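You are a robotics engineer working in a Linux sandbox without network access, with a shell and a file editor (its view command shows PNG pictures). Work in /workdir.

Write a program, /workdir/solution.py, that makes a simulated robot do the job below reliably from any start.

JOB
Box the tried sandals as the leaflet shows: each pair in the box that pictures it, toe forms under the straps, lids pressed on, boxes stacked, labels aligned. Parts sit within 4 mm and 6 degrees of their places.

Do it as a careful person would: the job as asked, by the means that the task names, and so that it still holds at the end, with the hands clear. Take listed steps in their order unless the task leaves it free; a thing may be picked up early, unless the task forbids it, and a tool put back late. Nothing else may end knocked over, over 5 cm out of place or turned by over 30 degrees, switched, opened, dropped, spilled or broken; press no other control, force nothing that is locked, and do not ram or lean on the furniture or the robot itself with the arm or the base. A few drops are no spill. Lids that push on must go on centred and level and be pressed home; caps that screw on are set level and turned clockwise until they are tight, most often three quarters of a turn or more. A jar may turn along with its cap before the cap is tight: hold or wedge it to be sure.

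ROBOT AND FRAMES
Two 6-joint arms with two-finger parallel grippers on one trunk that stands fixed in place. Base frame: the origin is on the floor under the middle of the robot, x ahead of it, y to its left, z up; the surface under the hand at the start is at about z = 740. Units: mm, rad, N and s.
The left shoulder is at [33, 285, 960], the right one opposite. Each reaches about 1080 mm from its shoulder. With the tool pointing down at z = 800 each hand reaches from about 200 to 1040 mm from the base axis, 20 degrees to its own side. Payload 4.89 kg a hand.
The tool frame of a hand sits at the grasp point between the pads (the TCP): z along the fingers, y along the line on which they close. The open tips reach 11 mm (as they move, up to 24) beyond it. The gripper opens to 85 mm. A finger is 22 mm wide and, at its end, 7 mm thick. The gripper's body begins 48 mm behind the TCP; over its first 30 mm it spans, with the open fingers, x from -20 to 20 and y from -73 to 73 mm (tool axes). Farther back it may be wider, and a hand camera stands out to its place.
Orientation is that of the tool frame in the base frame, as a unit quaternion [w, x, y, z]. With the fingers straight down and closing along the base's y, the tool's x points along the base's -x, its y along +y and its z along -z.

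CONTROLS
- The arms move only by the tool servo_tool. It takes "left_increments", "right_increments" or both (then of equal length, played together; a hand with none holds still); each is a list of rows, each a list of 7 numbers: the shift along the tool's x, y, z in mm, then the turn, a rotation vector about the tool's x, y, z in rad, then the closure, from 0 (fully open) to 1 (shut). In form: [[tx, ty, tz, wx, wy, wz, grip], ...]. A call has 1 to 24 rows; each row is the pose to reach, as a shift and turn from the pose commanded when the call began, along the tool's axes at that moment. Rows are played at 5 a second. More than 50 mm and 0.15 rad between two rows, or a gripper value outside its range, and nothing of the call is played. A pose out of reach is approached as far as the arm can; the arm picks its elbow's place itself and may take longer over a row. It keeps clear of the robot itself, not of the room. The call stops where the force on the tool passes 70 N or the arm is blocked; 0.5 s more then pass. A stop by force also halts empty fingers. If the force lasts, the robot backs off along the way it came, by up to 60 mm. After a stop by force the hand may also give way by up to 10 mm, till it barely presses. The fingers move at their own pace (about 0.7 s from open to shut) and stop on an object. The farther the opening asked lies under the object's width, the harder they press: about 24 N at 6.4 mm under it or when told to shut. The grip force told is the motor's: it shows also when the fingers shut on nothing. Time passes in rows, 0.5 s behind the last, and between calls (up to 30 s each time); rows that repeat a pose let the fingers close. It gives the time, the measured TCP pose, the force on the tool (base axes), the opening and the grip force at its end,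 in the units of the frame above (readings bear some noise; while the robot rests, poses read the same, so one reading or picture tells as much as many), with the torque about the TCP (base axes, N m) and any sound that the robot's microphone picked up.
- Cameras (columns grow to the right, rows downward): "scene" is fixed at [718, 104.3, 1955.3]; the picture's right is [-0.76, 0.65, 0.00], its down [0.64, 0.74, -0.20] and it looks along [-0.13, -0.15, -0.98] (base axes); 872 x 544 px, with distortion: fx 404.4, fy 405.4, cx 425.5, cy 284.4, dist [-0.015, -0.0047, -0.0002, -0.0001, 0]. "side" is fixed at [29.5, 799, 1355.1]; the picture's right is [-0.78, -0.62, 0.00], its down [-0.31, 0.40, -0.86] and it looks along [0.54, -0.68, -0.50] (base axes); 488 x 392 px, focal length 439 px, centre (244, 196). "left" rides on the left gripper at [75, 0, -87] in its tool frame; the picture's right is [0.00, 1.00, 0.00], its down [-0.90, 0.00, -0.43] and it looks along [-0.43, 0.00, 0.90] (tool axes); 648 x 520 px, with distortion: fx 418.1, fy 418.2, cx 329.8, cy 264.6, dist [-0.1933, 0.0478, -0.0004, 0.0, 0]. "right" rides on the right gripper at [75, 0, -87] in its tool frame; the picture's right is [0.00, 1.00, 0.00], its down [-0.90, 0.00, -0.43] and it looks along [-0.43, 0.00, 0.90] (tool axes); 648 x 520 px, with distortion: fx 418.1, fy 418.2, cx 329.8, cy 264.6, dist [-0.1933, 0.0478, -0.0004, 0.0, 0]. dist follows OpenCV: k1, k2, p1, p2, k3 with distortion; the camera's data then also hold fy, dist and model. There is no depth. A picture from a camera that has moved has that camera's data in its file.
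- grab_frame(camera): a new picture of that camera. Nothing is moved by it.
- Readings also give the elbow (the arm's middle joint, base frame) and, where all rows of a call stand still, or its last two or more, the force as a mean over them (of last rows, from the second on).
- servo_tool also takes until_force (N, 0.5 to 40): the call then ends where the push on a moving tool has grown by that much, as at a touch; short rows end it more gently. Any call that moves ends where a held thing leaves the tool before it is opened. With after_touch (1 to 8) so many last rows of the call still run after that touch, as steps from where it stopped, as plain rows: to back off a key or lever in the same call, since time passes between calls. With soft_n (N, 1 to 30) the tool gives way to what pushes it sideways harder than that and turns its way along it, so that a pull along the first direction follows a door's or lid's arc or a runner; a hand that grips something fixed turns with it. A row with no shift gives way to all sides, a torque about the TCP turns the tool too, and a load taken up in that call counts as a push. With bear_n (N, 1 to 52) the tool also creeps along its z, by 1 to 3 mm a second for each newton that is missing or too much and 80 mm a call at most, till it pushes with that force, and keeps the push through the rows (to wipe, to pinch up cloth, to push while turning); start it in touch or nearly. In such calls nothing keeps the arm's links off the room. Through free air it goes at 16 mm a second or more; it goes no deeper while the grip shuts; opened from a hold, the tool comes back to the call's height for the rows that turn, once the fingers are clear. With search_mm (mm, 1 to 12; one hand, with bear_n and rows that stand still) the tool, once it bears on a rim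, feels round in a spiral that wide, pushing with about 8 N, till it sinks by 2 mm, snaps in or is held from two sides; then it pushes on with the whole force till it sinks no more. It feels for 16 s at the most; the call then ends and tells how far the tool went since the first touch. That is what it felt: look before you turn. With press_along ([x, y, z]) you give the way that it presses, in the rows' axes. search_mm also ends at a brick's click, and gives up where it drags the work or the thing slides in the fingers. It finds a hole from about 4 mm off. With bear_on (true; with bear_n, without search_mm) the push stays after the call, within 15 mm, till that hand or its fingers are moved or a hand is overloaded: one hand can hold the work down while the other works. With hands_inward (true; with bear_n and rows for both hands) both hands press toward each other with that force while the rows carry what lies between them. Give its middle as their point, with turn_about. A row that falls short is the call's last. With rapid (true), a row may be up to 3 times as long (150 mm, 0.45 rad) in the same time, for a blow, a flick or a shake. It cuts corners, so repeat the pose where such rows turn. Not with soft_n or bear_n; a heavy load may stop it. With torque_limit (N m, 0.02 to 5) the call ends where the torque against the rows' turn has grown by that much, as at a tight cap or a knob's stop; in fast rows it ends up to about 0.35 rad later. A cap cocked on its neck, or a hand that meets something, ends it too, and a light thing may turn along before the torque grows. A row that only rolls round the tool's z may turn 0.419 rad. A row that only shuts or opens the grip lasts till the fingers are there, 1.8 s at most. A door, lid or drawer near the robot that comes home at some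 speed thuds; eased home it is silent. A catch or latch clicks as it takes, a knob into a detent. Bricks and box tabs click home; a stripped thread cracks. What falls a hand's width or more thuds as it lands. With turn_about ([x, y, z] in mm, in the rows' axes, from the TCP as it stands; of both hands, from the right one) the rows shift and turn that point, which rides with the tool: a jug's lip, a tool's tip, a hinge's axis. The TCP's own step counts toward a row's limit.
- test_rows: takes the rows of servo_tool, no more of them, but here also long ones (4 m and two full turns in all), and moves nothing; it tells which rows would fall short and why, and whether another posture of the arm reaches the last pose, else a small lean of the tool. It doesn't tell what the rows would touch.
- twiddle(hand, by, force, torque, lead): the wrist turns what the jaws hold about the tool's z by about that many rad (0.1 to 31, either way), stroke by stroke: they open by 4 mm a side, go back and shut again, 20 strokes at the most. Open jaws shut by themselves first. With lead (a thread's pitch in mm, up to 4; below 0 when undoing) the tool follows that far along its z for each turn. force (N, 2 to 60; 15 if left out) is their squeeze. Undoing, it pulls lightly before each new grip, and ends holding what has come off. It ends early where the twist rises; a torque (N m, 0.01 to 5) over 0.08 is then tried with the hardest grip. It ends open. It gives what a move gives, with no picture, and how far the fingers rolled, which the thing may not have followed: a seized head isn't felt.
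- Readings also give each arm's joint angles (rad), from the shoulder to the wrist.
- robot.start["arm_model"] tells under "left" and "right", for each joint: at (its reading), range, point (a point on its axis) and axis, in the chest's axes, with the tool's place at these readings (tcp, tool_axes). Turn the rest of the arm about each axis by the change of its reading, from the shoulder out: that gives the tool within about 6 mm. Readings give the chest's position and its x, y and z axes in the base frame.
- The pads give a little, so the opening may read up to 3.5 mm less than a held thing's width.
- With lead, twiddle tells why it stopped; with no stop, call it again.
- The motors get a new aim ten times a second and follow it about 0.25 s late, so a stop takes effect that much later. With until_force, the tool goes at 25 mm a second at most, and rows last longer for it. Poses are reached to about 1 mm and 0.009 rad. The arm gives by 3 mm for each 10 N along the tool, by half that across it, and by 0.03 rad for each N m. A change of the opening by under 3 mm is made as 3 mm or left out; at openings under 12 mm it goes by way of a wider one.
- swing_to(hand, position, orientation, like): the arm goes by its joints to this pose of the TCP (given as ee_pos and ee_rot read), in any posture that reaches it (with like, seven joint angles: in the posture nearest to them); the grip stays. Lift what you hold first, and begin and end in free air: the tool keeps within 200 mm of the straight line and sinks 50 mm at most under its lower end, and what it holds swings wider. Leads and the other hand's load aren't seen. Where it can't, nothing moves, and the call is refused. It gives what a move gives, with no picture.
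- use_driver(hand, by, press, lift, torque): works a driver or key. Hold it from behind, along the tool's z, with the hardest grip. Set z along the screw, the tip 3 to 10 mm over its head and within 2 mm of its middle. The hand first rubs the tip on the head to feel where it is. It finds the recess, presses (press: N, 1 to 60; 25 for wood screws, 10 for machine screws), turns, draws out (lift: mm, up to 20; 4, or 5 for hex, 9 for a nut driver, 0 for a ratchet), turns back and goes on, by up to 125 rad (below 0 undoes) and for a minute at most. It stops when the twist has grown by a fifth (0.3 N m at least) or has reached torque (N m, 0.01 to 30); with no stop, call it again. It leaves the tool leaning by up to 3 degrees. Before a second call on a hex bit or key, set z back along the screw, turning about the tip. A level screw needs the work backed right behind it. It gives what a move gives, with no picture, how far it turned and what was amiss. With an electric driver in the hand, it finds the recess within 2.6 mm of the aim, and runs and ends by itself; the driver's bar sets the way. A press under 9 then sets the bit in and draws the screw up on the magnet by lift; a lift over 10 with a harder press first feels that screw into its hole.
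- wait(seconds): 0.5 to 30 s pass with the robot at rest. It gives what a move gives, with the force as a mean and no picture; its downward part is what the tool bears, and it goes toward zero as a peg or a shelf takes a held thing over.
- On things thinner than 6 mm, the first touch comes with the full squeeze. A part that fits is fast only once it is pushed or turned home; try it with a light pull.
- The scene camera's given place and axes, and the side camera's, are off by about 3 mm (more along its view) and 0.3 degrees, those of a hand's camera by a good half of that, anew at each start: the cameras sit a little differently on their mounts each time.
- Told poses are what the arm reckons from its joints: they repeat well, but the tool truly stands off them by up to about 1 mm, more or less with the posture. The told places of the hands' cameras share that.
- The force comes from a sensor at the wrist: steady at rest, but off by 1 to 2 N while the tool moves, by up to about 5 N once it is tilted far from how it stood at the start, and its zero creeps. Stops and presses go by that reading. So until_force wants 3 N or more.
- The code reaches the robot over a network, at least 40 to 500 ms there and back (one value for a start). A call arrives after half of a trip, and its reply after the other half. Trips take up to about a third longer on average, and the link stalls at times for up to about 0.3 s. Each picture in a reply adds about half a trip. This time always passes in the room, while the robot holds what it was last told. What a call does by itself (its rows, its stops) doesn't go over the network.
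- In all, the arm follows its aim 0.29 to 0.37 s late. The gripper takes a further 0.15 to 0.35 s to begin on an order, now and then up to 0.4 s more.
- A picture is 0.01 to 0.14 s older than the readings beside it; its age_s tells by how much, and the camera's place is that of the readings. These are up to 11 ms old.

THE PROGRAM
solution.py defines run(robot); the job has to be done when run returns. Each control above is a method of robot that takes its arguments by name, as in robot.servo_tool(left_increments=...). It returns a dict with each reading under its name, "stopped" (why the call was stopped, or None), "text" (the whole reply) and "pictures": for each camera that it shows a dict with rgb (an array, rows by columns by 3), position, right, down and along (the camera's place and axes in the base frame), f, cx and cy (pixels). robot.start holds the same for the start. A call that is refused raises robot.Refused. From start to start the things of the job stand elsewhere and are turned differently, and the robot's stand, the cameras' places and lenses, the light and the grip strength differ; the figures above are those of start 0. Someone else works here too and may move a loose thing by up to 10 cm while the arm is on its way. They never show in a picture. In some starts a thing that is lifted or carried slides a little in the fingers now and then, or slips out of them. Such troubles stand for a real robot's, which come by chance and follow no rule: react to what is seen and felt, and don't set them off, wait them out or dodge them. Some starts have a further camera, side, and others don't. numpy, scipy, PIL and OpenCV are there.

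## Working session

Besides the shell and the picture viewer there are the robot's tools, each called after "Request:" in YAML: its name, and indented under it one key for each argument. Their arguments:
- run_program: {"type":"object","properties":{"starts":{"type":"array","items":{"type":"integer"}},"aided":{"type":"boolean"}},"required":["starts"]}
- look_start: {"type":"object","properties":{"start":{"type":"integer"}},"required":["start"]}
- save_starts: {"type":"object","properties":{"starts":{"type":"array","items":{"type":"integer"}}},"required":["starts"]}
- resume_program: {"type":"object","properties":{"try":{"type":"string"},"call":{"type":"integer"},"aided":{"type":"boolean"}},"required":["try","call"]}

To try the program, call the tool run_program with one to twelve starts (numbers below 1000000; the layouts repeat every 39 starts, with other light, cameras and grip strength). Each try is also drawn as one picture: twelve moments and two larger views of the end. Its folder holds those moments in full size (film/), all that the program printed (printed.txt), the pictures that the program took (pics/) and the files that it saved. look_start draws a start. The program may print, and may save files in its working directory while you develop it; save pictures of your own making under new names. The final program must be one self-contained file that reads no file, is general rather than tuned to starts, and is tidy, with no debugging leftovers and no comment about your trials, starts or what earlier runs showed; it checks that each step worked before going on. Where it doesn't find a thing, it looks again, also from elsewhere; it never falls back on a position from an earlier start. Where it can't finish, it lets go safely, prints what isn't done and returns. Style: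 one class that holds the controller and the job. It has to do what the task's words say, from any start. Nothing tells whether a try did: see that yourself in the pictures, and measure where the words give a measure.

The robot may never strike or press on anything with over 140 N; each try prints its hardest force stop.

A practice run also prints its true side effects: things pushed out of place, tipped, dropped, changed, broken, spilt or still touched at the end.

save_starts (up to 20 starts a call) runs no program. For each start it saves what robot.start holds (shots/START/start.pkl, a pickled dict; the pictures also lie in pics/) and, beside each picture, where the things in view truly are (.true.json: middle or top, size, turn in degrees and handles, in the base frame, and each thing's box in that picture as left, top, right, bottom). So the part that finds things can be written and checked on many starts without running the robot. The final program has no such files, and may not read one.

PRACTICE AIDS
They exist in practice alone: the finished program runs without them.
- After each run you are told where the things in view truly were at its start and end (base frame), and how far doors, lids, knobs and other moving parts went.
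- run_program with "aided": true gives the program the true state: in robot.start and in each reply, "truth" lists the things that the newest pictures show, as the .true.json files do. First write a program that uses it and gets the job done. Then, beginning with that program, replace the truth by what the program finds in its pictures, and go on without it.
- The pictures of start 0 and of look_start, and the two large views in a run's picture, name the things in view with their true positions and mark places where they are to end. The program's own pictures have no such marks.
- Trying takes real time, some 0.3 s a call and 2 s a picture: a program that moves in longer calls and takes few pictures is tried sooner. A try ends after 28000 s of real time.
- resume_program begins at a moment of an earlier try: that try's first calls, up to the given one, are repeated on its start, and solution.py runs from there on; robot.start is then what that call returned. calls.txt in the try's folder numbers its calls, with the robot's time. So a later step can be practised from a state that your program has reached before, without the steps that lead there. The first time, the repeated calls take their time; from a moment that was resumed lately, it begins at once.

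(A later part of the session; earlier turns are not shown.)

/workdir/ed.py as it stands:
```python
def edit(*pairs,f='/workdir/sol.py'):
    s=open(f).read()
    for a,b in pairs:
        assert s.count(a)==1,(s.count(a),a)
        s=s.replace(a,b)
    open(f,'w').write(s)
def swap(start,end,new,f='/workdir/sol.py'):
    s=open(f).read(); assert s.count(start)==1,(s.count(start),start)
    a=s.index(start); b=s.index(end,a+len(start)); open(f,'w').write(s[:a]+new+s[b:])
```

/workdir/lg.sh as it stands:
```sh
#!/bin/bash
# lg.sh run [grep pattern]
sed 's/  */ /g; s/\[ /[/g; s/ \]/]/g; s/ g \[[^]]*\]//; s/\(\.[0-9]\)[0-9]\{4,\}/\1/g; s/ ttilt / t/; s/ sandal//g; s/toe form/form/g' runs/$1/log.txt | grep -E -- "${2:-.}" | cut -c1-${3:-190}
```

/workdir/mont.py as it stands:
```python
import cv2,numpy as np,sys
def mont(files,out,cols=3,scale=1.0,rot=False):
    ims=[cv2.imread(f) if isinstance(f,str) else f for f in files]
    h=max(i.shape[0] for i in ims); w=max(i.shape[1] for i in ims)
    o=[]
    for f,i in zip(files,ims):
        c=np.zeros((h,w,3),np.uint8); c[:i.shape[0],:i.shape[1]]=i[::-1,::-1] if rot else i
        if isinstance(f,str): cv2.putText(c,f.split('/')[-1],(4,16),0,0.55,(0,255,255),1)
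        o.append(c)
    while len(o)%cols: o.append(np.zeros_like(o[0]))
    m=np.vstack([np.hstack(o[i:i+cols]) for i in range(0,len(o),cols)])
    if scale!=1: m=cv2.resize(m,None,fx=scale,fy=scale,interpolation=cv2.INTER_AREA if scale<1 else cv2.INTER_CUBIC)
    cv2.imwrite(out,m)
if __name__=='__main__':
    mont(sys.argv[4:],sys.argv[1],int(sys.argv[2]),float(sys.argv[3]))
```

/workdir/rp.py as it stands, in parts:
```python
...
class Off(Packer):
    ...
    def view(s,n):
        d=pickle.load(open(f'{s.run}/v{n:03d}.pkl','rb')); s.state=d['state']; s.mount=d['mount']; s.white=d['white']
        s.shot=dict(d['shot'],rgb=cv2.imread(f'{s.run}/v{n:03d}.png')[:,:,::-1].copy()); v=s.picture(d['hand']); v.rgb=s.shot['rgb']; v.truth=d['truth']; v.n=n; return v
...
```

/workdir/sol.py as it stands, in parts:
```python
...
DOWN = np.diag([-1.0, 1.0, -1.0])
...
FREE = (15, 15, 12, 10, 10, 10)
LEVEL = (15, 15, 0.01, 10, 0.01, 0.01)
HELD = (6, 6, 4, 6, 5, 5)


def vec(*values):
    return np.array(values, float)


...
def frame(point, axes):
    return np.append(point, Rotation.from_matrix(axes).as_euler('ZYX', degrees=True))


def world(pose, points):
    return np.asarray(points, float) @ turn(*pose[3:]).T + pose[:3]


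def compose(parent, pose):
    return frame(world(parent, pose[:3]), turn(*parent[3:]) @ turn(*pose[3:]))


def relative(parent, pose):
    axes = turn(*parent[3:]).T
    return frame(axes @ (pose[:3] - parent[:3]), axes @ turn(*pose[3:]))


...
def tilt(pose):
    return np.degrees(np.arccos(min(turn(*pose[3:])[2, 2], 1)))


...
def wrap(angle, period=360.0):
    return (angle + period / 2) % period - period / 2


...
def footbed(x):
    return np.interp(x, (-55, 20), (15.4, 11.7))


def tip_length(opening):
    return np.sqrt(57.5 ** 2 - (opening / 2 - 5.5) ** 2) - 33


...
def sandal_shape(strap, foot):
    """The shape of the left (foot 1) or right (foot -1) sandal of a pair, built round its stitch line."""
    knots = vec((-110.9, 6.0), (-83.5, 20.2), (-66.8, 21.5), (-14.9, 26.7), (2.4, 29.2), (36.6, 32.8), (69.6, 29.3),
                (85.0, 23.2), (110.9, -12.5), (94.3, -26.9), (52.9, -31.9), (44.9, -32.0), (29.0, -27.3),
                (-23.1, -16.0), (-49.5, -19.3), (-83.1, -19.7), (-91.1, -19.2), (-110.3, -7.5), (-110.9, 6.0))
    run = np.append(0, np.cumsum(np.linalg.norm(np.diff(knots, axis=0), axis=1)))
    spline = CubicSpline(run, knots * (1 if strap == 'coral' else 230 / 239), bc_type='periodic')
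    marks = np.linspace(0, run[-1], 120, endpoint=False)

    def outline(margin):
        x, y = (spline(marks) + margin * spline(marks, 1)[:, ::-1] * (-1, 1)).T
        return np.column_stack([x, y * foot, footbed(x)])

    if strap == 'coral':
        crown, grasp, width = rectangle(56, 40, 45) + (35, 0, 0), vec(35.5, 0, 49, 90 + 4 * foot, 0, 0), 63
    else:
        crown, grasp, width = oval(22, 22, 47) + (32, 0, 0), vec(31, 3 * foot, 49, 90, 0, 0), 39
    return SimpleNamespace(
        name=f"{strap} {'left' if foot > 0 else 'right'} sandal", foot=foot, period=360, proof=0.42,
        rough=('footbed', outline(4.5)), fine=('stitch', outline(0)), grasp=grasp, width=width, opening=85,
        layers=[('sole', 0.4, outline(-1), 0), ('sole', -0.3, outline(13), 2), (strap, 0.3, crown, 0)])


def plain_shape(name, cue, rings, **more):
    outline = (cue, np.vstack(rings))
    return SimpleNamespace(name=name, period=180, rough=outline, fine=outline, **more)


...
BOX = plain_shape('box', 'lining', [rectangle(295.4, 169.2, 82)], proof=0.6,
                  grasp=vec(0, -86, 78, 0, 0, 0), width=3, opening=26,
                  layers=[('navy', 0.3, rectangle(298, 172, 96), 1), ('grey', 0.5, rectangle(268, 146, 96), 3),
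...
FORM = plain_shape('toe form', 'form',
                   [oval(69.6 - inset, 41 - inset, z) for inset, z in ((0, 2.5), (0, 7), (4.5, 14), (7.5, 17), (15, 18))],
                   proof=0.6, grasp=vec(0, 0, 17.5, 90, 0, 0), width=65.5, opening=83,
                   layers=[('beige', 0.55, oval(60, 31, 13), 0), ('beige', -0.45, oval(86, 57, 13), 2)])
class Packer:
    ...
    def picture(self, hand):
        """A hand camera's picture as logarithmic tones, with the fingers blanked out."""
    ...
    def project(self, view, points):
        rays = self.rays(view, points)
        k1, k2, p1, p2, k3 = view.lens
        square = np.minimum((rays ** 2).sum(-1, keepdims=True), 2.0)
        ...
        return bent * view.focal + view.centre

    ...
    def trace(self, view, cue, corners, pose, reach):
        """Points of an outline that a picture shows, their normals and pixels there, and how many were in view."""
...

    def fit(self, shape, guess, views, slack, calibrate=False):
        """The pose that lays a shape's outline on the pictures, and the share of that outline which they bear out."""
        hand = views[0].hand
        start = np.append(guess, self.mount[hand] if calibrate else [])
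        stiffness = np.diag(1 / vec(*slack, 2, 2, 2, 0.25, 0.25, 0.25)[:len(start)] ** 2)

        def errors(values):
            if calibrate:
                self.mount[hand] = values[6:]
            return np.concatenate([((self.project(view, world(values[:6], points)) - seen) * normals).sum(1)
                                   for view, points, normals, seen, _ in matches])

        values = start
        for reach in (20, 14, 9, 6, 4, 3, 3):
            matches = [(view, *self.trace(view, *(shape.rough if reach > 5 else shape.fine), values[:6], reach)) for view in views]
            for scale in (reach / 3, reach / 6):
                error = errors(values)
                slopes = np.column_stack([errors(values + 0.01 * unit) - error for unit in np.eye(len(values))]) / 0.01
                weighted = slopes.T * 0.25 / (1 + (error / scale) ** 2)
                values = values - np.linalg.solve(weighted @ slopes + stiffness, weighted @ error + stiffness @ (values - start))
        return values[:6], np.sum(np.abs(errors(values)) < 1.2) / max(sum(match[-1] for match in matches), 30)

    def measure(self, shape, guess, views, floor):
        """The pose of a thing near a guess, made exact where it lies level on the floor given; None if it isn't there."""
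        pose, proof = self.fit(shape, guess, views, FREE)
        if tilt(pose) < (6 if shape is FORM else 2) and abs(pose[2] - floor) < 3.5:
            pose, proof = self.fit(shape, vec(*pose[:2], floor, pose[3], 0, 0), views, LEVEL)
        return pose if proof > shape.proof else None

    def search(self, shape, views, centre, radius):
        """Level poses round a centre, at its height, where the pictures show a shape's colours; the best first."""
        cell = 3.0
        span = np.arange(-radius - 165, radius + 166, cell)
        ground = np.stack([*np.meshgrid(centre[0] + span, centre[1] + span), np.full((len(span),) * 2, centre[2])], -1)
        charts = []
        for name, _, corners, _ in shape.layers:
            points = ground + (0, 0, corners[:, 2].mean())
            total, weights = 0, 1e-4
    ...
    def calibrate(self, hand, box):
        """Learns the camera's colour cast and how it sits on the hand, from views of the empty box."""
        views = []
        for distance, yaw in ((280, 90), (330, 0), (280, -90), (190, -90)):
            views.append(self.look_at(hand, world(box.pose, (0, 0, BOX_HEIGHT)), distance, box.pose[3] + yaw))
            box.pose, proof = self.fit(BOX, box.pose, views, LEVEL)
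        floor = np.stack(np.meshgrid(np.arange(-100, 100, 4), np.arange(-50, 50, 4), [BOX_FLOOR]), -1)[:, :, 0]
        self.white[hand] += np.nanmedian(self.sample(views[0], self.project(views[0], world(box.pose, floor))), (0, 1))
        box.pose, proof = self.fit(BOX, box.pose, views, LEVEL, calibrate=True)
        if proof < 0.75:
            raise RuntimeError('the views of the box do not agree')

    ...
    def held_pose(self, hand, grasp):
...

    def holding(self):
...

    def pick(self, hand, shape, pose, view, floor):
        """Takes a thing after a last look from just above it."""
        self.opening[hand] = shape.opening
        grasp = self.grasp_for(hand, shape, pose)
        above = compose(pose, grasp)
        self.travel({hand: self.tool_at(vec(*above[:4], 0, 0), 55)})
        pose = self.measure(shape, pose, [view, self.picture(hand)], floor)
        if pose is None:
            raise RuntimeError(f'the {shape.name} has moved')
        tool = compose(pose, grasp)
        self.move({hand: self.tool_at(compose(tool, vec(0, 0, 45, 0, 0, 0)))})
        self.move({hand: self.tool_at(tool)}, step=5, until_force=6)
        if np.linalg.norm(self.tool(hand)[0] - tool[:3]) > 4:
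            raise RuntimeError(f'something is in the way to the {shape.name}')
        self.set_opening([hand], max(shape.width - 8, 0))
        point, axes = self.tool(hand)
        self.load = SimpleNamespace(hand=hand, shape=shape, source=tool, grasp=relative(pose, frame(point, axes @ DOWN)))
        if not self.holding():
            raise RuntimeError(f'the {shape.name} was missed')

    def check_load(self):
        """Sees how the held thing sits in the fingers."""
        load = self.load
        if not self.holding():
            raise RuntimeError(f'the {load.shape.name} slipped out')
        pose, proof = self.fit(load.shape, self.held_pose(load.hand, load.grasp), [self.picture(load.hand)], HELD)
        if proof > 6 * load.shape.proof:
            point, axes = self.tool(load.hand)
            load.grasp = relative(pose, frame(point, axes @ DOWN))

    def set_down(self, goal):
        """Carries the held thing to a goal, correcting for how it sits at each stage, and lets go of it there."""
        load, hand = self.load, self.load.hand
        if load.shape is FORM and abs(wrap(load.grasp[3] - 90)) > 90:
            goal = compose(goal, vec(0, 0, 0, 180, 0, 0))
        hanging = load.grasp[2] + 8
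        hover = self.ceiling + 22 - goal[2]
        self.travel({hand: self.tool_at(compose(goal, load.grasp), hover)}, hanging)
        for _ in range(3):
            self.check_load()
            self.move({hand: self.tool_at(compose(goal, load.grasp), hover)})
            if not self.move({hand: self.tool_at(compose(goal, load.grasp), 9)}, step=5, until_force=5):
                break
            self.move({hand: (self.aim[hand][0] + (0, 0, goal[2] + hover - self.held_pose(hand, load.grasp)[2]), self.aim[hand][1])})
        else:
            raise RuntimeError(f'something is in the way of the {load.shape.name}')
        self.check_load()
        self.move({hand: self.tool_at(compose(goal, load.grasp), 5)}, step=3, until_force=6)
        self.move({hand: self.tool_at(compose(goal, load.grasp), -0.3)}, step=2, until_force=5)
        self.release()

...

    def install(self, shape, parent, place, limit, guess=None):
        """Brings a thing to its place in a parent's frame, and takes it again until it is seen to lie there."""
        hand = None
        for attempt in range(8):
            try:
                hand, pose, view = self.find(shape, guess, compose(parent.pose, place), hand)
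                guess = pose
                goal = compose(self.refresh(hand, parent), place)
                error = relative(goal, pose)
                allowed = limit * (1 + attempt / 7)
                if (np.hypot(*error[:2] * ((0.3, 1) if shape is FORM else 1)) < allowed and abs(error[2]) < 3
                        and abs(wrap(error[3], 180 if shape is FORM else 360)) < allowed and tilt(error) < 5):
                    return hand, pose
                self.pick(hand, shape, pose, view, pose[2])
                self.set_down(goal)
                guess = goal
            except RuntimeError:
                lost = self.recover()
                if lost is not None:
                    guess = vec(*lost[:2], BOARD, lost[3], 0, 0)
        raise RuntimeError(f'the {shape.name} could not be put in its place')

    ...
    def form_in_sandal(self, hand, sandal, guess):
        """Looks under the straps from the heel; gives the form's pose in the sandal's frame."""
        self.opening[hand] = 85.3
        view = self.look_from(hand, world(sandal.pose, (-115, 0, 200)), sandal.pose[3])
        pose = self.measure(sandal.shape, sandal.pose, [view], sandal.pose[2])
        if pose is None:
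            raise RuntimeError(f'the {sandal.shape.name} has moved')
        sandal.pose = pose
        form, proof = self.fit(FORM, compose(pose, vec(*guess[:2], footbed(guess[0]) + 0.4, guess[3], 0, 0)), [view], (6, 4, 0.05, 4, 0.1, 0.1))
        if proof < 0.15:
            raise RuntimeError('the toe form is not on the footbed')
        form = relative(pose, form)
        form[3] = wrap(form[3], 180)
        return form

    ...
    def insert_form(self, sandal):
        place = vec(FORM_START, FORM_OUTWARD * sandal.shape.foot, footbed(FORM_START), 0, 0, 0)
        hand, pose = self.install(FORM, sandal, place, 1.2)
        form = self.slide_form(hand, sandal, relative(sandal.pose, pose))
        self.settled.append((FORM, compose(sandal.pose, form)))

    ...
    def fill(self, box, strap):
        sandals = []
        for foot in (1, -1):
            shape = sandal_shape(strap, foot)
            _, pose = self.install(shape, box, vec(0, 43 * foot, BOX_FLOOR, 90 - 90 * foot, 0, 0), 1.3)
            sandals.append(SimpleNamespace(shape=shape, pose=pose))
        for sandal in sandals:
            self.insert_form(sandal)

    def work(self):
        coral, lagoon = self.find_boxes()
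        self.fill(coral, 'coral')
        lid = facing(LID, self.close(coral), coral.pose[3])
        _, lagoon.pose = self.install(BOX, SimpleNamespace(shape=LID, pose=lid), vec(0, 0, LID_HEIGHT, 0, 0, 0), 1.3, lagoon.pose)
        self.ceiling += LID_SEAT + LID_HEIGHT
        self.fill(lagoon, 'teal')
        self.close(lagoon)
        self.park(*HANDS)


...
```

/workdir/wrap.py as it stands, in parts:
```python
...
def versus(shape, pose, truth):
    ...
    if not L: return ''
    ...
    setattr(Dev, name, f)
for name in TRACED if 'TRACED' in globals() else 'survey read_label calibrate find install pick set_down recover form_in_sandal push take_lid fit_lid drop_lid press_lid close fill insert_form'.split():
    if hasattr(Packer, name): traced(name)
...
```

View /workdir/tmp/m.png

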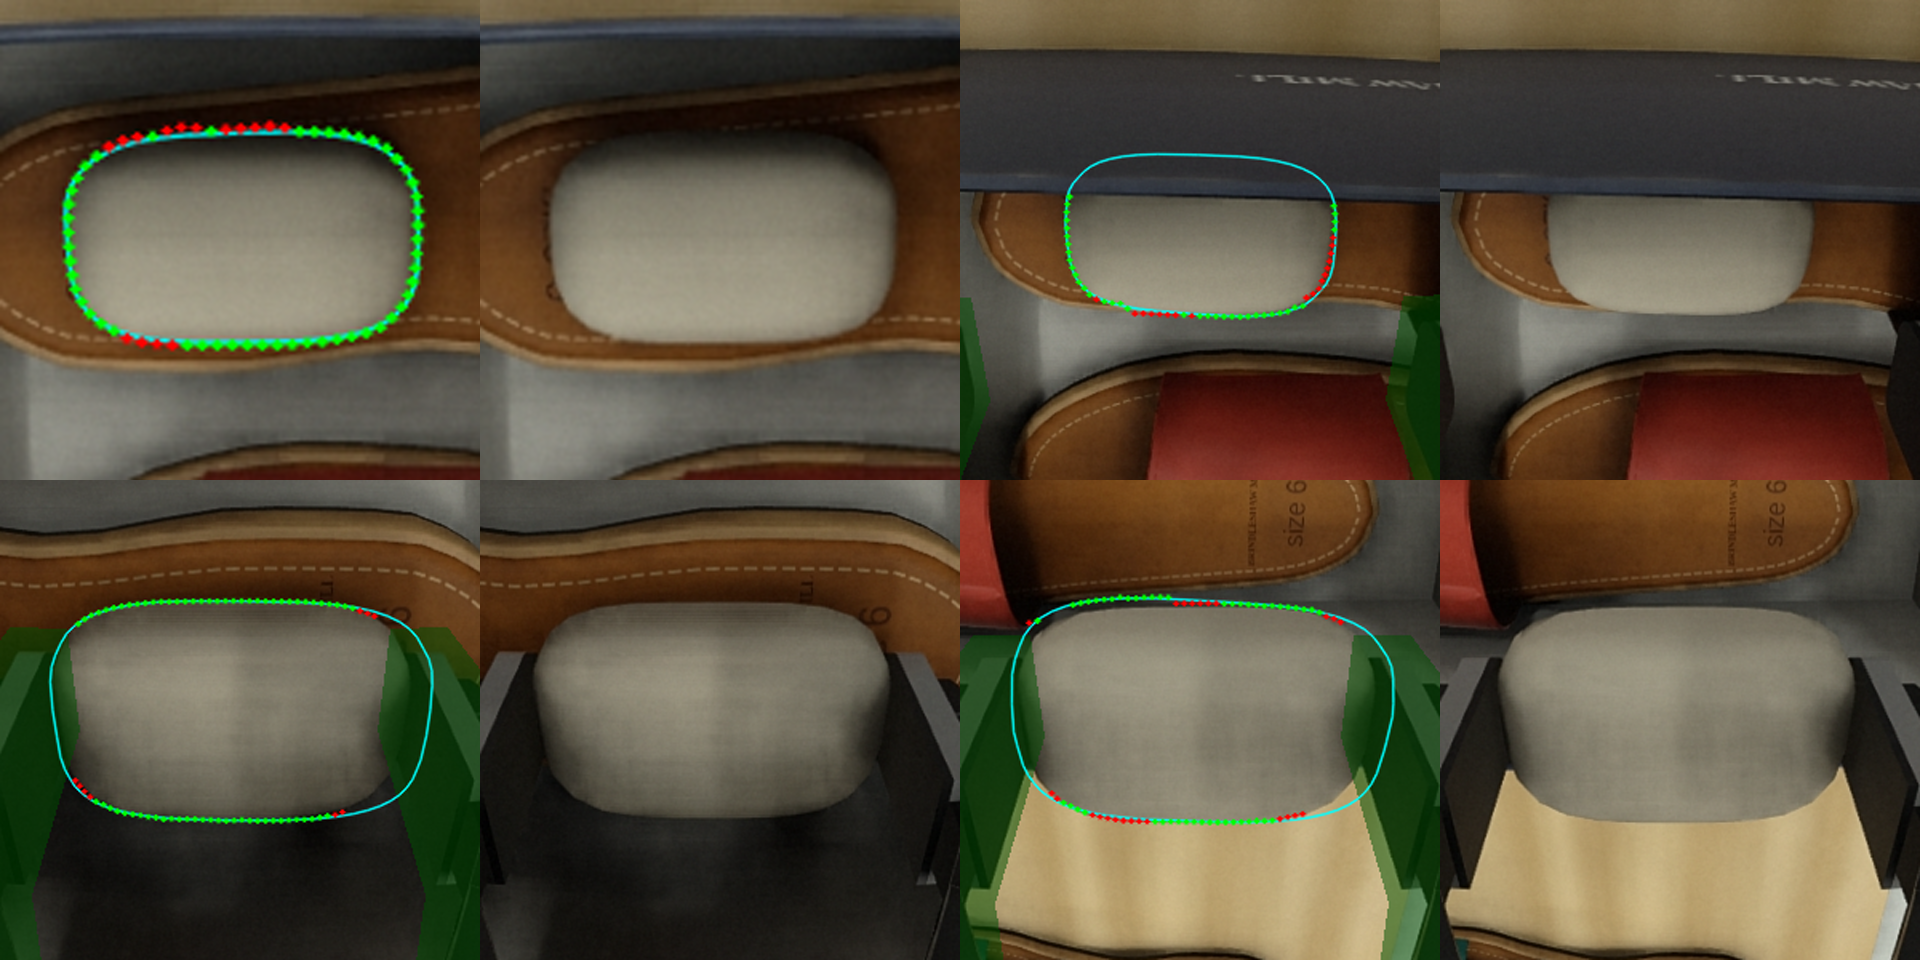

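```bash
cd /workdir && ./lg.sh 023_start7 | sed -n 28,56p; cat > tmp/x.py <<'E'
from rp import *
import copy
o=Off('023_start7')
for n in (44,47,50,53):
    v=o.view(n)
    for pit in (0,2.5):
        p,q=o.fit(FORM,vec(483,148,768.2,-1,pit,0),[v],LEVEL); print(n,pit,p,round(q,2),versus(FORM,p,v.truth))
def sq(shape,s,c):
    t=copy.copy(shape)
    for k in('rough','fine'):
        cue,pts=getattr(shape,k); pts=pts.copy(); pts[:,0]=c+(pts[:,0]-c)*s; setattr(t,k,(cue,pts))
    return t
for n,shape,g in ((42,FORM,[485,148,870,-1,0,0]),(43,FORM,[484,149,778,-1,0,0]),(35,sandal_shape('coral',-1),[541,60,870,180,0,0]),(36,sandal_shape('coral',-1),[541,60,762,180,0,0]),(28,sandal_shape('coral',1),[541,146,870,0,0,0]),(29,sandal_shape('coral',1),[541,146,762,0,0,0])):
    v=o.view(n); print(n,o.state[v.hand+'_width'])
    for s in (.85,.87,.89,.91,.93,.95):
        p,q=o.fit(sq(shape,s,0 if shape is FORM else 35.5),vec(*g),[v],HELD); print('  ',s,p,round(q,2),versus(shape,p,v.truth))
E
python - < tmp/x.py
```

```text
 fit coral left [19] -> [539.9 264.4 739.5 178. 1.3 11.4] q 0.20 ERR [2.5 -0.4 -10.] 1.0 t0
 fit coral left [19] -> [539.2 274.6 734.4 173. 8.5 0.2] q 0.26 ERR [-1.7 5.2 -14.9] -4.0 t0
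 fit coral left [20] -> [494. -457.5 747. 349.8 1.3 6.8] q 0.74 ERR [1. 0.4 -0.2] -0.2 t8
 < find (right, [494. -457.5 747. -10.2 1.3 6.8], v20)
 fit box [21] -> [540.4 103.6 748.9 -0.3 0.1 0.] q 0.97 ERR [0.5 0.6 -0.1] -0.3 t0
 fit box [21] -> [540.4 103.6 749. -0.3 0. -0.] q 0.97 ERR [0.4 0.6 -0.] -0.3 t0
 > pick c47 t120 (right, coral left, [494. -457.5 747. -10.2 1.3 6.8], v20, 746.9)
 !short 48 right [529. -469.6 849.9] [532. -469.1 848.7] [0.2 0.6 0.5]
 fit coral left [20, 22] -> [494.4 -457.4 747.4 -10.1 1.7 6.9] q 0.73 ERR [1.6 0.4 0.1] -0.1 t8
 < pick w 61.9 [0.6 -0.2 4.8] grasp [35.7 0.5 51.2 94.2 0.2 -0.4]
 > set_down c52 t132 ([540.7 146.6 753. -0.3 0. -0.])
 fit coral left [23] -> [536.2 154.8 857.4 -4.2 -3.8 7.4] q 0.50 ERR [-4.8 5.5 -12.9] -3.2 t1
 fit coral left [24] -> [538.3 154.1 749.2 -4.6 -4.4 4.] q 0.50 ERR [-5.8 6.4 -11.9] -3.6 t1
 > find c61 t153 (coral left, [540.7 146.6 753. -0.3 0. -0.], [540.7 146.6 753. -0.3 0. -0.], right)
 fit coral left [25] -> [542.2 146.4 752.7 -1.6 0.2 -0.4] q 0.75 ERR [0.3 0.6 -0.3] -0.6 t0
 fit coral left [25] -> [542.1 146.5 753. -1.6 -0. -0.] q 0.75 ERR [0.1 0.5 -0.] -0.6 t0
 < find (right, [542.1 146.5 753. -1.6 -0. -0.], v25)
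 fit box [26] -> [540.1 103.6 748.9 -0.3 0. 0.1] q 0.97 ERR [0.2 0.6 -0.1] -0.3 t0
 fit box [26] -> [540.2 103.6 749. -0.3 0. 0.] q 0.98 ERR [0.2 0.6 -0.] -0.3 t0
 > pick c65 t158 (right, coral left, [542.1 146.5 753. -1.6 -0. -0.], v25, 752.9)
 fit coral left [25, 27] -> [542.5 146.4 753.1 -1.6 0.3 -0.6] q 0.74 ERR [0.7 0.7 0.1] -0.6 t0
 fit coral left [25, 27] -> [542.3 146.6 753. -1.7 0. -0.] q 0.74 ERR [0.3 0.6 -0.] -0.7 t0
 < pick w 61.9 [1. 1. 4.2] grasp [36.1 -0.1 51.4 94.1 -0.1 -0.6]
 > set_down c70 t168 ([540.4 146.6 753. -0.3 0. 0.])
 fit coral left [28] -> [537. 154.3 856.3 -4.2 -3.4 3.9] q 0.46 ERR [-5.6 5.6 -11.9] -3.2 t0
 fit coral left [29] -> [536.1 153.1 750.8 -4.2 -3.8 1.5] q 0.44 ERR [-6.6 5.5 -11.3] -3.2 t0
 > find c78 t184 (coral left, [540.4 146.6 753. -0.3 0. 0.], [540.4 146.6 753. -0.3 0. 0.], right)
 fit coral left [30] -> [542.2 146.2 752.6 -1. 0.1 -0.5] q 0.75 ERR [1.2 0.4 -0.4] 0.0 t0
 fit coral left [30] -> [542.1 146.3 753. -1. -0. -0.] q 0.75 ERR [1.1 0.3 -0.] 0.0 t0
44 0 [484.1 147.7 768.2  -0.6   0.   -0. ] 0.75 ERR [ 0.1 -1.3  0.2] 0.4 ttilt 2
44 2.5 [484.2 147.7 768.2  -1.2   2.5  -0. ] 0.76 ERR [ 0.6 -1.3  0.2] -0.2 ttilt 2
47 0 [484.  147.8 768.2  -0.7   0.   -0. ] 0.71 ERR [-0.  -1.2  0.2] 0.3 ttilt 2
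47 2.5 [484.1 147.8 768.2  -1.2   2.5  -0. ] 0.74 ERR [ 0.5 -1.2  0.2] -0.2 ttilt 2
50 0 [484.1 147.6 768.2  -0.2   0.   -0. ] 0.71 ERR [ 0.1 -1.4  0.2] 0.8 ttilt 2
50 2.5 [484.1 147.6 768.2  -0.6   2.5  -0. ] 0.72 ERR [ 0.5 -1.4  0.2] 0.4 ttilt 2
53 0 [484.  147.8 768.2  -0.4   0.   -0. ] 0.75 ERR [ 0.  -1.2  0.2] 0.6 ttilt 2
53 2.5 [484.1 147.8 768.2  -1.    2.5  -0. ] 0.78 ERR [ 0.5 -1.2  0.2] -0.0 ttilt 2
42 65.3
   0.85 [483.1 143.2 875.2  -2.9  -1.3   4.4] 0.61 ERR [-2.1 -5.4  5.2] -1.9 ttilt 0
   0.87 [483.8 144.1 874.2  -4.8  -1.8   4. ] 0.61 ERR [-1.5 -4.5  4.2] -3.8 ttilt 0
   0.89 [483.9 144.8 873.4  -7.   -3.5   4.3] 0.58 ERR [-1.8 -3.8  3.4] -6.0 ttilt 0
   0.91 [484.2 145.  873.1  -7.1  -3.5   3.7] 0.56 ERR [-1.4 -3.5  3.1] -6.1 ttilt 0
   0.93 [484.9 144.9 873.2  -6.1  -2.4   3.1] 0.6 ERR [-0.5 -3.6  3.2] -5.1 ttilt 0
   0.95 [485.  145.2 872.8  -6.4  -2.6   2.7] 0.58 ERR [-0.5 -3.1  2.8] -5.4 ttilt 0
43 65.3
   0.85 [482.7 144.3 782.9  -1.1   0.8  -4.5] 0.94 ERR [-1.2 -4.   4.8] -0.1 ttilt 0
   0.87 [482.7 145.9 781.3  -1.2   0.7  -1.7] 0.93 ERR [-1.2 -2.9  3.3] -0.2 ttilt 0
   0.89 [482.9 146.8 780.3  -0.5   1.6   0.1] 0.92 ERR [-0.9 -2.2  2.3] 0.5 ttilt 0
   0.91 [482.2 146.9 780.2  -1.4   0.5   0.2] 0.92 ERR [-1.7 -2.1  2.2] -0.4 ttilt 0
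   0.93 [482.2 147.6 779.5  -1.2   0.9   1.5] 0.9 ERR [-1.6 -1.6  1.5] -0.2 ttilt 0
   0.95 [482.1 148.3 778.8  -1.2   0.9   3. ] 0.89 ERR [-1.7 -1.1  0.8] -0.2 ttilt 0
35 62.6
   0.85 [540.9  63.8 876.1 180.9   0.1  -3.8] 0.57 ERR [-0.1  2.1  6. ] -0.1 ttilt 1
   0.87 [540.9  61.8 873.1 180.8   0.2  -1.8] 0.57 ERR [-0.2  1.   3.1] -0.2 ttilt 1
   0.89 [540.8  59.9 870.3 180.7   0.3   0.5] 0.58 ERR [-0.3  0.1  0.3] -0.3 ttilt 1
   0.91 [540.8  58.1 867.9 180.7   0.5   2.4] 0.57 ERR [-0.4 -0.8 -2.2] -0.3 ttilt 1
   0.93 [541.2  57.4 866.6 180.7   0.9   2.7] 0.53 ERR [-0.2 -1.4 -3.4] -0.3 ttilt 1
   0.95 [542.   57.9 866.6 181.2   1.9   0.9] 0.45 ERR [ 0.1 -1.7 -3.4] 0.2 ttilt 1
36 62.6
   0.85 [540.5  63.9 767.9 181.   -0.6  -3.8] 0.57 ERR [-0.2  1.2  5.8] -0.0 ttilt 0
   0.87 [540.5  62.2 765.2 180.9  -0.5  -2. ] 0.57 ERR [-0.2  0.2  3.2] -0.1 ttilt 0
   0.89 [540.4  60.2 762.3 180.7  -0.5   0.2] 0.58 ERR [-0.4 -0.7  0.3] -0.3 ttilt 0
   0.91 [540.4  58.4 759.8 180.7  -0.3   2.2] 0.57 ERR [-0.5 -1.6 -2.2] -0.3 ttilt 0
   0.93 [540.8  57.6 758.5 180.8   0.2   2.6] 0.53 ERR [-0.3 -2.2 -3.5] -0.2 ttilt 0
   0.95 [541.5  57.9 758.3 181.1   1.    1.2] 0.45 ERR [ 0.1 -2.6 -3.7] 0.1 ttilt 0
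28 61.5
   0.85 [542.8 145.1 871.7  -1.3   1.3  -3. ] 0.71 ERR [ 2.4 -0.6  3.6] -0.3 ttilt 0
   0.87 [542.5 146.9 869.   -1.6   1.   -1.3] 0.72 ERR [2.  0.5 0.9] -0.6 ttilt 0
   0.89 [542.2 148.7 866.4  -1.9   0.6   0.4] 0.72 ERR [ 1.5  1.5 -1.6] -0.9 ttilt 0
   0.91 [541.9 150.4 863.9  -2.2   0.3   2.1] 0.71 ERR [ 1.   2.4 -4.2] -1.2 ttilt 0
   0.93 [541.5 152.  861.5  -2.5  -0.    3.8] 0.71 ERR [ 0.4  3.3 -6.6] -1.5 ttilt 0
   0.95 [540.7 153.4 859.5  -2.9  -0.5   5.2] 0.64 ERR [-0.6  4.1 -8.6] -1.9 ttilt 0
29 61.5
   0.85 [542.7 145.2 765.3  -1.3   1.4  -3. ] 0.71 ERR [ 2.3 -0.5  3.2] -0.3 ttilt 0
   0.87 [542.3 147.  762.7  -1.6   0.9  -1.2] 0.71 ERR [1.8 0.5 0.6] -0.6 ttilt 0
   0.89 [542.  148.8 760.1  -1.9   0.6   0.5] 0.71 ERR [ 1.2  1.5 -1.9] -0.9 ttilt 0
   0.91 [541.6 150.5 757.6  -2.2   0.2   2.2] 0.71 ERR [ 0.7  2.5 -4.4] -1.2 ttilt 0
   0.93 [541.2 152.1 755.2  -2.6  -0.2   3.9] 0.71 ERR [ 0.   3.4 -6.8] -1.6 ttilt 0
   0.95 [540.5 153.5 753.2  -2.9  -0.7   5.3] 0.63 ERR [-1.   4.1 -8.9] -1.9 ttilt 0
```

```bash
cd /workdir && cat > tmp/x.py <<'E'
from ed import *
swap("    def fit(self, shape, guess","    def search(",'''    def fit(self, shape, guess, views, slack, calibrate=False):
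        """The pose that lays a shape's outline on the pictures, and the least share of it that one of them bears out."""
        hand = views[0].hand
        start = np.append(np.zeros(6), self.mount[hand] if calibrate else [])
        stiffness = np.diag(1 / vec(*slack, 2, 2, 2, 0.25, 0.25, 0.25)[:len(start)] ** 2)

        def errors(values):
            if calibrate:
                self.mount[hand] = values[6:]
            pose = compose(guess, values[:6])
            return [((self.project(view, world(pose, points)) - seen) * normals).sum(1)
                    for view, points, normals, seen, _ in matches]

        values = start
        for reach in (20, 14, 9, 6, 4, 3, 3):
            outline = shape.rough if reach > 5 else shape.fine
            matches = [(view, *self.trace(view, *outline, compose(guess, values[:6]), reach)) for view in views]
            for scale in (reach / 3, reach / 6):
                error, *nudged = (np.concatenate(errors(values + 0.01 * unit)) for unit in np.eye(len(values) + 1)[:, 1:])
                slopes = (np.array(nudged) - error) / 0.01
                weighted = slopes * 0.25 / (1 + (error / scale) ** 2)
                values = values - np.linalg.solve(weighted @ slopes.T + stiffness, weighted @ error + stiffness @ (values - start))
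        shares = [np.sum(np.abs(error) < 1.2) / max(match[-1], 30) for error, match in zip(errors(values), matches)]
        return compose(guess, values[:6]), min(shares)

    def measure(self, shape, guess, views, floor, rigour=1.0):
        """The pose of a thing near a guess, made exact where it lies level on the floor given; None if it isn't there."""
        pose, proof = self.fit(shape, guess, views, FREE)
        if shape is FORM or (tilt(pose) < 2 and abs(pose[2] - floor) < 3.5):
            level, level_proof = self.fit(shape, vec(*pose[:2], floor, pose[3], 0, 0), views, LEVEL)
            if level_proof > 0.85 * proof:
                pose, proof = level, level_proof
        return pose if proof > rigour * shape.proof else None

''')
swap("    def check_load(self)","    def set_down(",'''    def check_load(self):
        """Sees whether the held thing has slid in the fingers, which squash it along its length if it is soft."""
        load = self.load
        if not self.holding():
            raise RuntimeError(f'the {load.shape.name} slipped out')
        view = self.picture(load.hand)
        expected = self.held_pose(load.hand, load.grasp)
        pose, proof = self.fit(squashed(load.shape, self.state[load.hand + '_width']), expected, [view], load.shape.play)
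        slide = relative(expected, pose)
        if proof > load.shape.proof and max(np.linalg.norm(slide[:3]), np.linalg.norm(slide[3:])) > 2.5:
            load.grasp = relative(slide, load.grasp)

''')
edit(("HELD = (6, 6, 4, 6, 5, 5)\n",""),
("[view, self.picture(hand)], floor)","[view, self.picture(hand)], floor, 0.5)"),
("+ 4 * foot, 0, 0), 63","+ 4 * foot, 0, 0), 70.3"),("90, 0, 0), 39","90, 0, 0), 46.5"),
("width=width, opening=85,","width=width - 7.5, opening=85,\n        soft=width, play=(1, 6, 4, 3, 1.5, 5),"),
("grasp=vec(0, -86, 78, 0, 0, 0), width=3, opening=26,","grasp=vec(0, -86, 78, 0, 0, 0), width=3, opening=26, soft=None, play=(6, 3, 6, 2, 5, 5),"),
("width=65.5, opening=83,","width=65.5, opening=83, soft=69, play=(0.3, 6, 3, 1, 0.5, 1),"),
("def plain_shape(",'''def squashed(shape, width):
    if not shape.soft:
        return shape
    middle, scale = vec(shape.grasp[0], 0, 0), vec(width / shape.soft, 1, 1)
    rough, fine = ((cue, middle + (points - middle) * scale) for cue, points in (shape.rough, shape.fine))
    return SimpleNamespace(**{**vars(shape), 'rough': rough, 'fine': fine})


def plain_shape('''),
("""                allowed = limit * (1 + attempt / 7)
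                if (np.hypot(*error[:2] * ((0.3, 1) if shape is FORM else 1)) < allowed and abs(error[2]) < 3
                        and abs(wrap(error[3], 180 if shape is FORM else 360)) < allowed and tilt(error) < 5):
""","""                error[3] = wrap(error[3], 180 if shape is FORM else 360)
                if (np.linalg.norm(error[[0, 1, 3]] / limits) < 1 + attempt / 7 and abs(error[2]) < 3 and tilt(error) < 5):
"""),
("def install(self, shape, parent, place, limit, guess=None)","def install(self, shape, parent, place, limits, guess=None)"),
("self.install(FORM, sandal, place, 1.2)","self.install(FORM, sandal, place, (7, 2.4, 4))"),
("0, 0), 1.3)\n","0, 0), (2, 1.6, 1.5))\n"),("0, 0, 0), 1.3, lagoon.pose","0, 0, 0), (1.6, 1.6, 1), lagoon.pose"),
("self.fit(FORM, compose(pose, vec(*guess[:2], footbed(guess[0]) + 0.4, guess[3], 0, 0)), [view], (6, 4, 0.05, 4, 0.1, 0.1))",
 "self.fit(FORM, compose(pose, on_footbed(*guess[:2], guess[3])), [view], (6, 4, 0.05, 4, 0.1, 0.1))"),
("def tip_length(",'''def on_footbed(x, y, yaw):
    """The pose of a toe form in its sandal's frame."""
    heel, toe = footbed(x - 25), footbed(x + 25)
    return vec(x, y, (heel + toe) / 2 + 0.4, yaw, np.degrees((heel - toe) / 50), 0)


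def tip_length('''),
("        if proof < 0.75:\n            raise RuntimeError('the views","        if proof < 0.6:\n            raise RuntimeError('the views"),
)
E
python - < tmp/x.py; cat sol.py wrap.py > solution.py; python -c "import ast;ast.parse(open('solution.py').read())"; cat > tmp/x.py <<'E'
from rp import *
o=Off('023_start7')
for n,shape,g in ((42,FORM,[485,148,870,-1,0,0]),(43,FORM,[484,149,778,-1,0,0]),(35,sandal_shape('coral',-1),[541,60,870,180,0,0]),(36,sandal_shape('coral',-1),[541,60,762,180,0,0]),(28,sandal_shape('coral',1),[541,146,870,0,0,0]),(29,sandal_shape('coral',1),[541,146,762,0,0,0])):
    v=o.view(n); p,q=o.fit(squashed(shape,o.state[v.hand+'_width']),vec(*g),[v],shape.play); print('  ',n,p,round(q,2),versus(shape,p,v.truth))
a,b=o.view(44),o.view(46); p=o.measure(FORM,vec(483,148,768.4,-1,0,0),[a],768.4); print(p); print(o.measure(FORM,p,[a,b],768.4,.5), o.fit(FORM,p,[a,b],LEVEL))
E
python - < tmp/x.py
```

```text
   42 [485.  145.4 872.8  -1.8   0.1   0.3] 0.62 ERR [ 0.  -2.7  2.8] -0.8 ttilt 0
   43 [483.9 147.2 779.6  -0.8  -0.    0.1] 0.72 ERR [-0.1 -1.8  1.6] 0.2 ttilt 0
   35 [ 540.9   59.8  870.3 -179.4    0.1    0.5] 0.58 ERR [-0.2  0.1  0.3] -0.4 ttilt 1
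   36 [ 540.6   60.3  762.4 -179.3   -0.5    0. ] 0.57 ERR [-0.2 -0.7  0.4] -0.3 ttilt 0
   28 [541.9 147.2 868.7  -1.9   0.4  -0.9] 0.7 ERR [1.1 0.6 0.7] -0.9 ttilt 0
   29 [541.7 147.3 762.3  -1.9   0.4  -0.8] 0.7 ERR [0.9 0.7 0.3] -0.9 ttilt 0
[484.1 147.7 768.4  -0.5   0.   -0. ]
[484.3 147.7 768.4  -0.3   0.   -0. ] (array([484.3, 147.7, 768.4,  -0.3,   0. ,  -0. ]), np.float64(0.39361702127659576))
```

```bash
cd /workdir && cat > tmp/x.py <<'E'
from ed import *
swap("    def check_load(self)","    def set_down(",'''    def load_offset(self):
        """How far off its expected pose the held thing appears in a picture; nought where it can't be made out."""
        load = self.load
        if not self.holding():
            raise RuntimeError(f'the {load.shape.name} is not in the fingers')
        view = self.picture(load.hand)
        expected = compose(self.held_pose(load.hand, load.grasp), load.bias)
        pose, proof = self.fit(squashed(load.shape, self.state[load.hand + '_width']), expected, [view], load.shape.play)
        return relative(expected, pose) * (proof > load.shape.proof)

    def check_load(self):
        """Makes up for a slide of the held thing in the fingers."""
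        slide = self.load_offset()
        if max(np.linalg.norm(slide[:3]), np.linalg.norm(slide[3:])) > 2.5:
            self.load.grasp = relative(slide, self.load.grasp)

''')
edit(("""        self.load = SimpleNamespace(hand=hand, shape=shape, source=tool, grasp=relative(pose, frame(point, axes @ DOWN)))
        if not self.holding():
            raise RuntimeError(f'the {shape.name} was missed')
""","""        self.load = SimpleNamespace(hand=hand, shape=shape, source=tool, bias=np.zeros(6),
                                    grasp=relative(pose, frame(point, axes @ DOWN)))
        self.load.bias = self.load_offset()
"""),
("def squashed(shape, width):\n",'def squashed(shape, width):\n    """The shape as it looks in the fingers, which shorten a soft thing."""\n'))
edit(("'survey read_label calibrate find install pick set_down recover","'survey read_label calibrate find install pick set_down load_offset recover"),f='wrap.py')
E
python - < tmp/x.py; cat sol.py wrap.py > solution.py; python -c "import ast;ast.parse(open('solution.py').read())"
```

```text
(no output)
```

Request:
run_program:
  starts: [7]
  aided: true

```text
start 7: the program ran to its end; ended at 390 s after 167 calls; force stops 0; side effects: toe form broken; picture: runs/024_start7/film.png
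truly, at the start (base frame, mm): coral slide sandal middle [493.0, -461.0, 773.0], turned -10.0 degrees; toe form middle [735.0, 385.0, 758.0], turned -174.0 degrees; coral slide sandal middle [537.0, 270.0, 775.0], turned 177.0 degrees; toe form middle [732.0, -458.0, 756.0], turned -56.0 degrees; lagoon sandal box middle [540.0, -113.0, 797.0], turned -90.0 degrees; teal cross-strap sandal middle [554.0, 427.0, 774.0], turned -4.0 degrees; toe form middle [842.0, 416.0, 758.0], turned -89.0 degrees; teal cross-strap sandal middle [537.0, -280.0, 774.0], turned 3.0 degrees; toe form middle [830.0, -452.0, 756.0], turned 6.0 degrees; navy box lid middle [812.0, 167.0, 763.0], turned 180.0 degrees; navy box lid middle [812.0, -177.0, 763.0], turned 180.0 degrees; coral sandal box middle [540.0, 103.0, 797.0], turned -90.0 degrees; returns board middle [640.0, -5.0, 744.0], turned -90.0 degrees; number one cube middle [680.0, -534.0, 754.0], turned -88.0 degrees; number nine cube middle [742.0, -534.0, 754.0], turned -89.0 degrees; number nine cube middle [680.0, -596.0, 754.0], turned -94.0 degrees
truly, at the end (base frame, mm): coral slide sandal middle [543.0, 146.0, 779.0], turned -1.0 degrees; toe form middle [567.0, 145.0, 774.0], turned 175.0 degrees; coral slide sandal middle [542.0, 60.0, 779.0], turned -179.0 degrees; toe form middle [732.0, -458.0, 756.0], turned -56.0 degrees; lagoon sandal box middle [540.0, -113.0, 797.0], turned -90.0 degrees; teal cross-strap sandal middle [554.0, 427.0, 774.0], turned -4.0 degrees; toe form middle [600.0, 62.0, 777.0], turned -179.0 degrees; teal cross-strap sandal middle [537.0, -280.0, 774.0], turned 3.0 degrees; toe form middle [830.0, -452.0, 756.0], turned 6.0 degrees; navy box lid middle [812.0, 167.0, 763.0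], turned -180.0 degrees; navy box lid middle [812.0, -177.0, 763.0], turned -180.0 degrees; coral sandal box middle [541.0, 103.0, 797.0], turned -90.0 degrees; returns board middle [640.0, -5.0, 744.0], turned -90.0 degrees; boxing leaflet middle [1025.0, -5.0, 873.0], turned -90.0 degrees
   EXC in pick c159 v56: something is in the way to the toe form
   EXC in form_in_sandal c167 v59: the coral right sandal has moved
, *a, **k)
             ~~~~~^^^^^^^^^^^^
  File "solution.py", line 680, in form_in_sandal
    raise RuntimeError(f'the {sandal.shape.name} has moved')
RuntimeError: the coral right sandal has moved

calls 167 pictures 59 time 390 cpu 19
```

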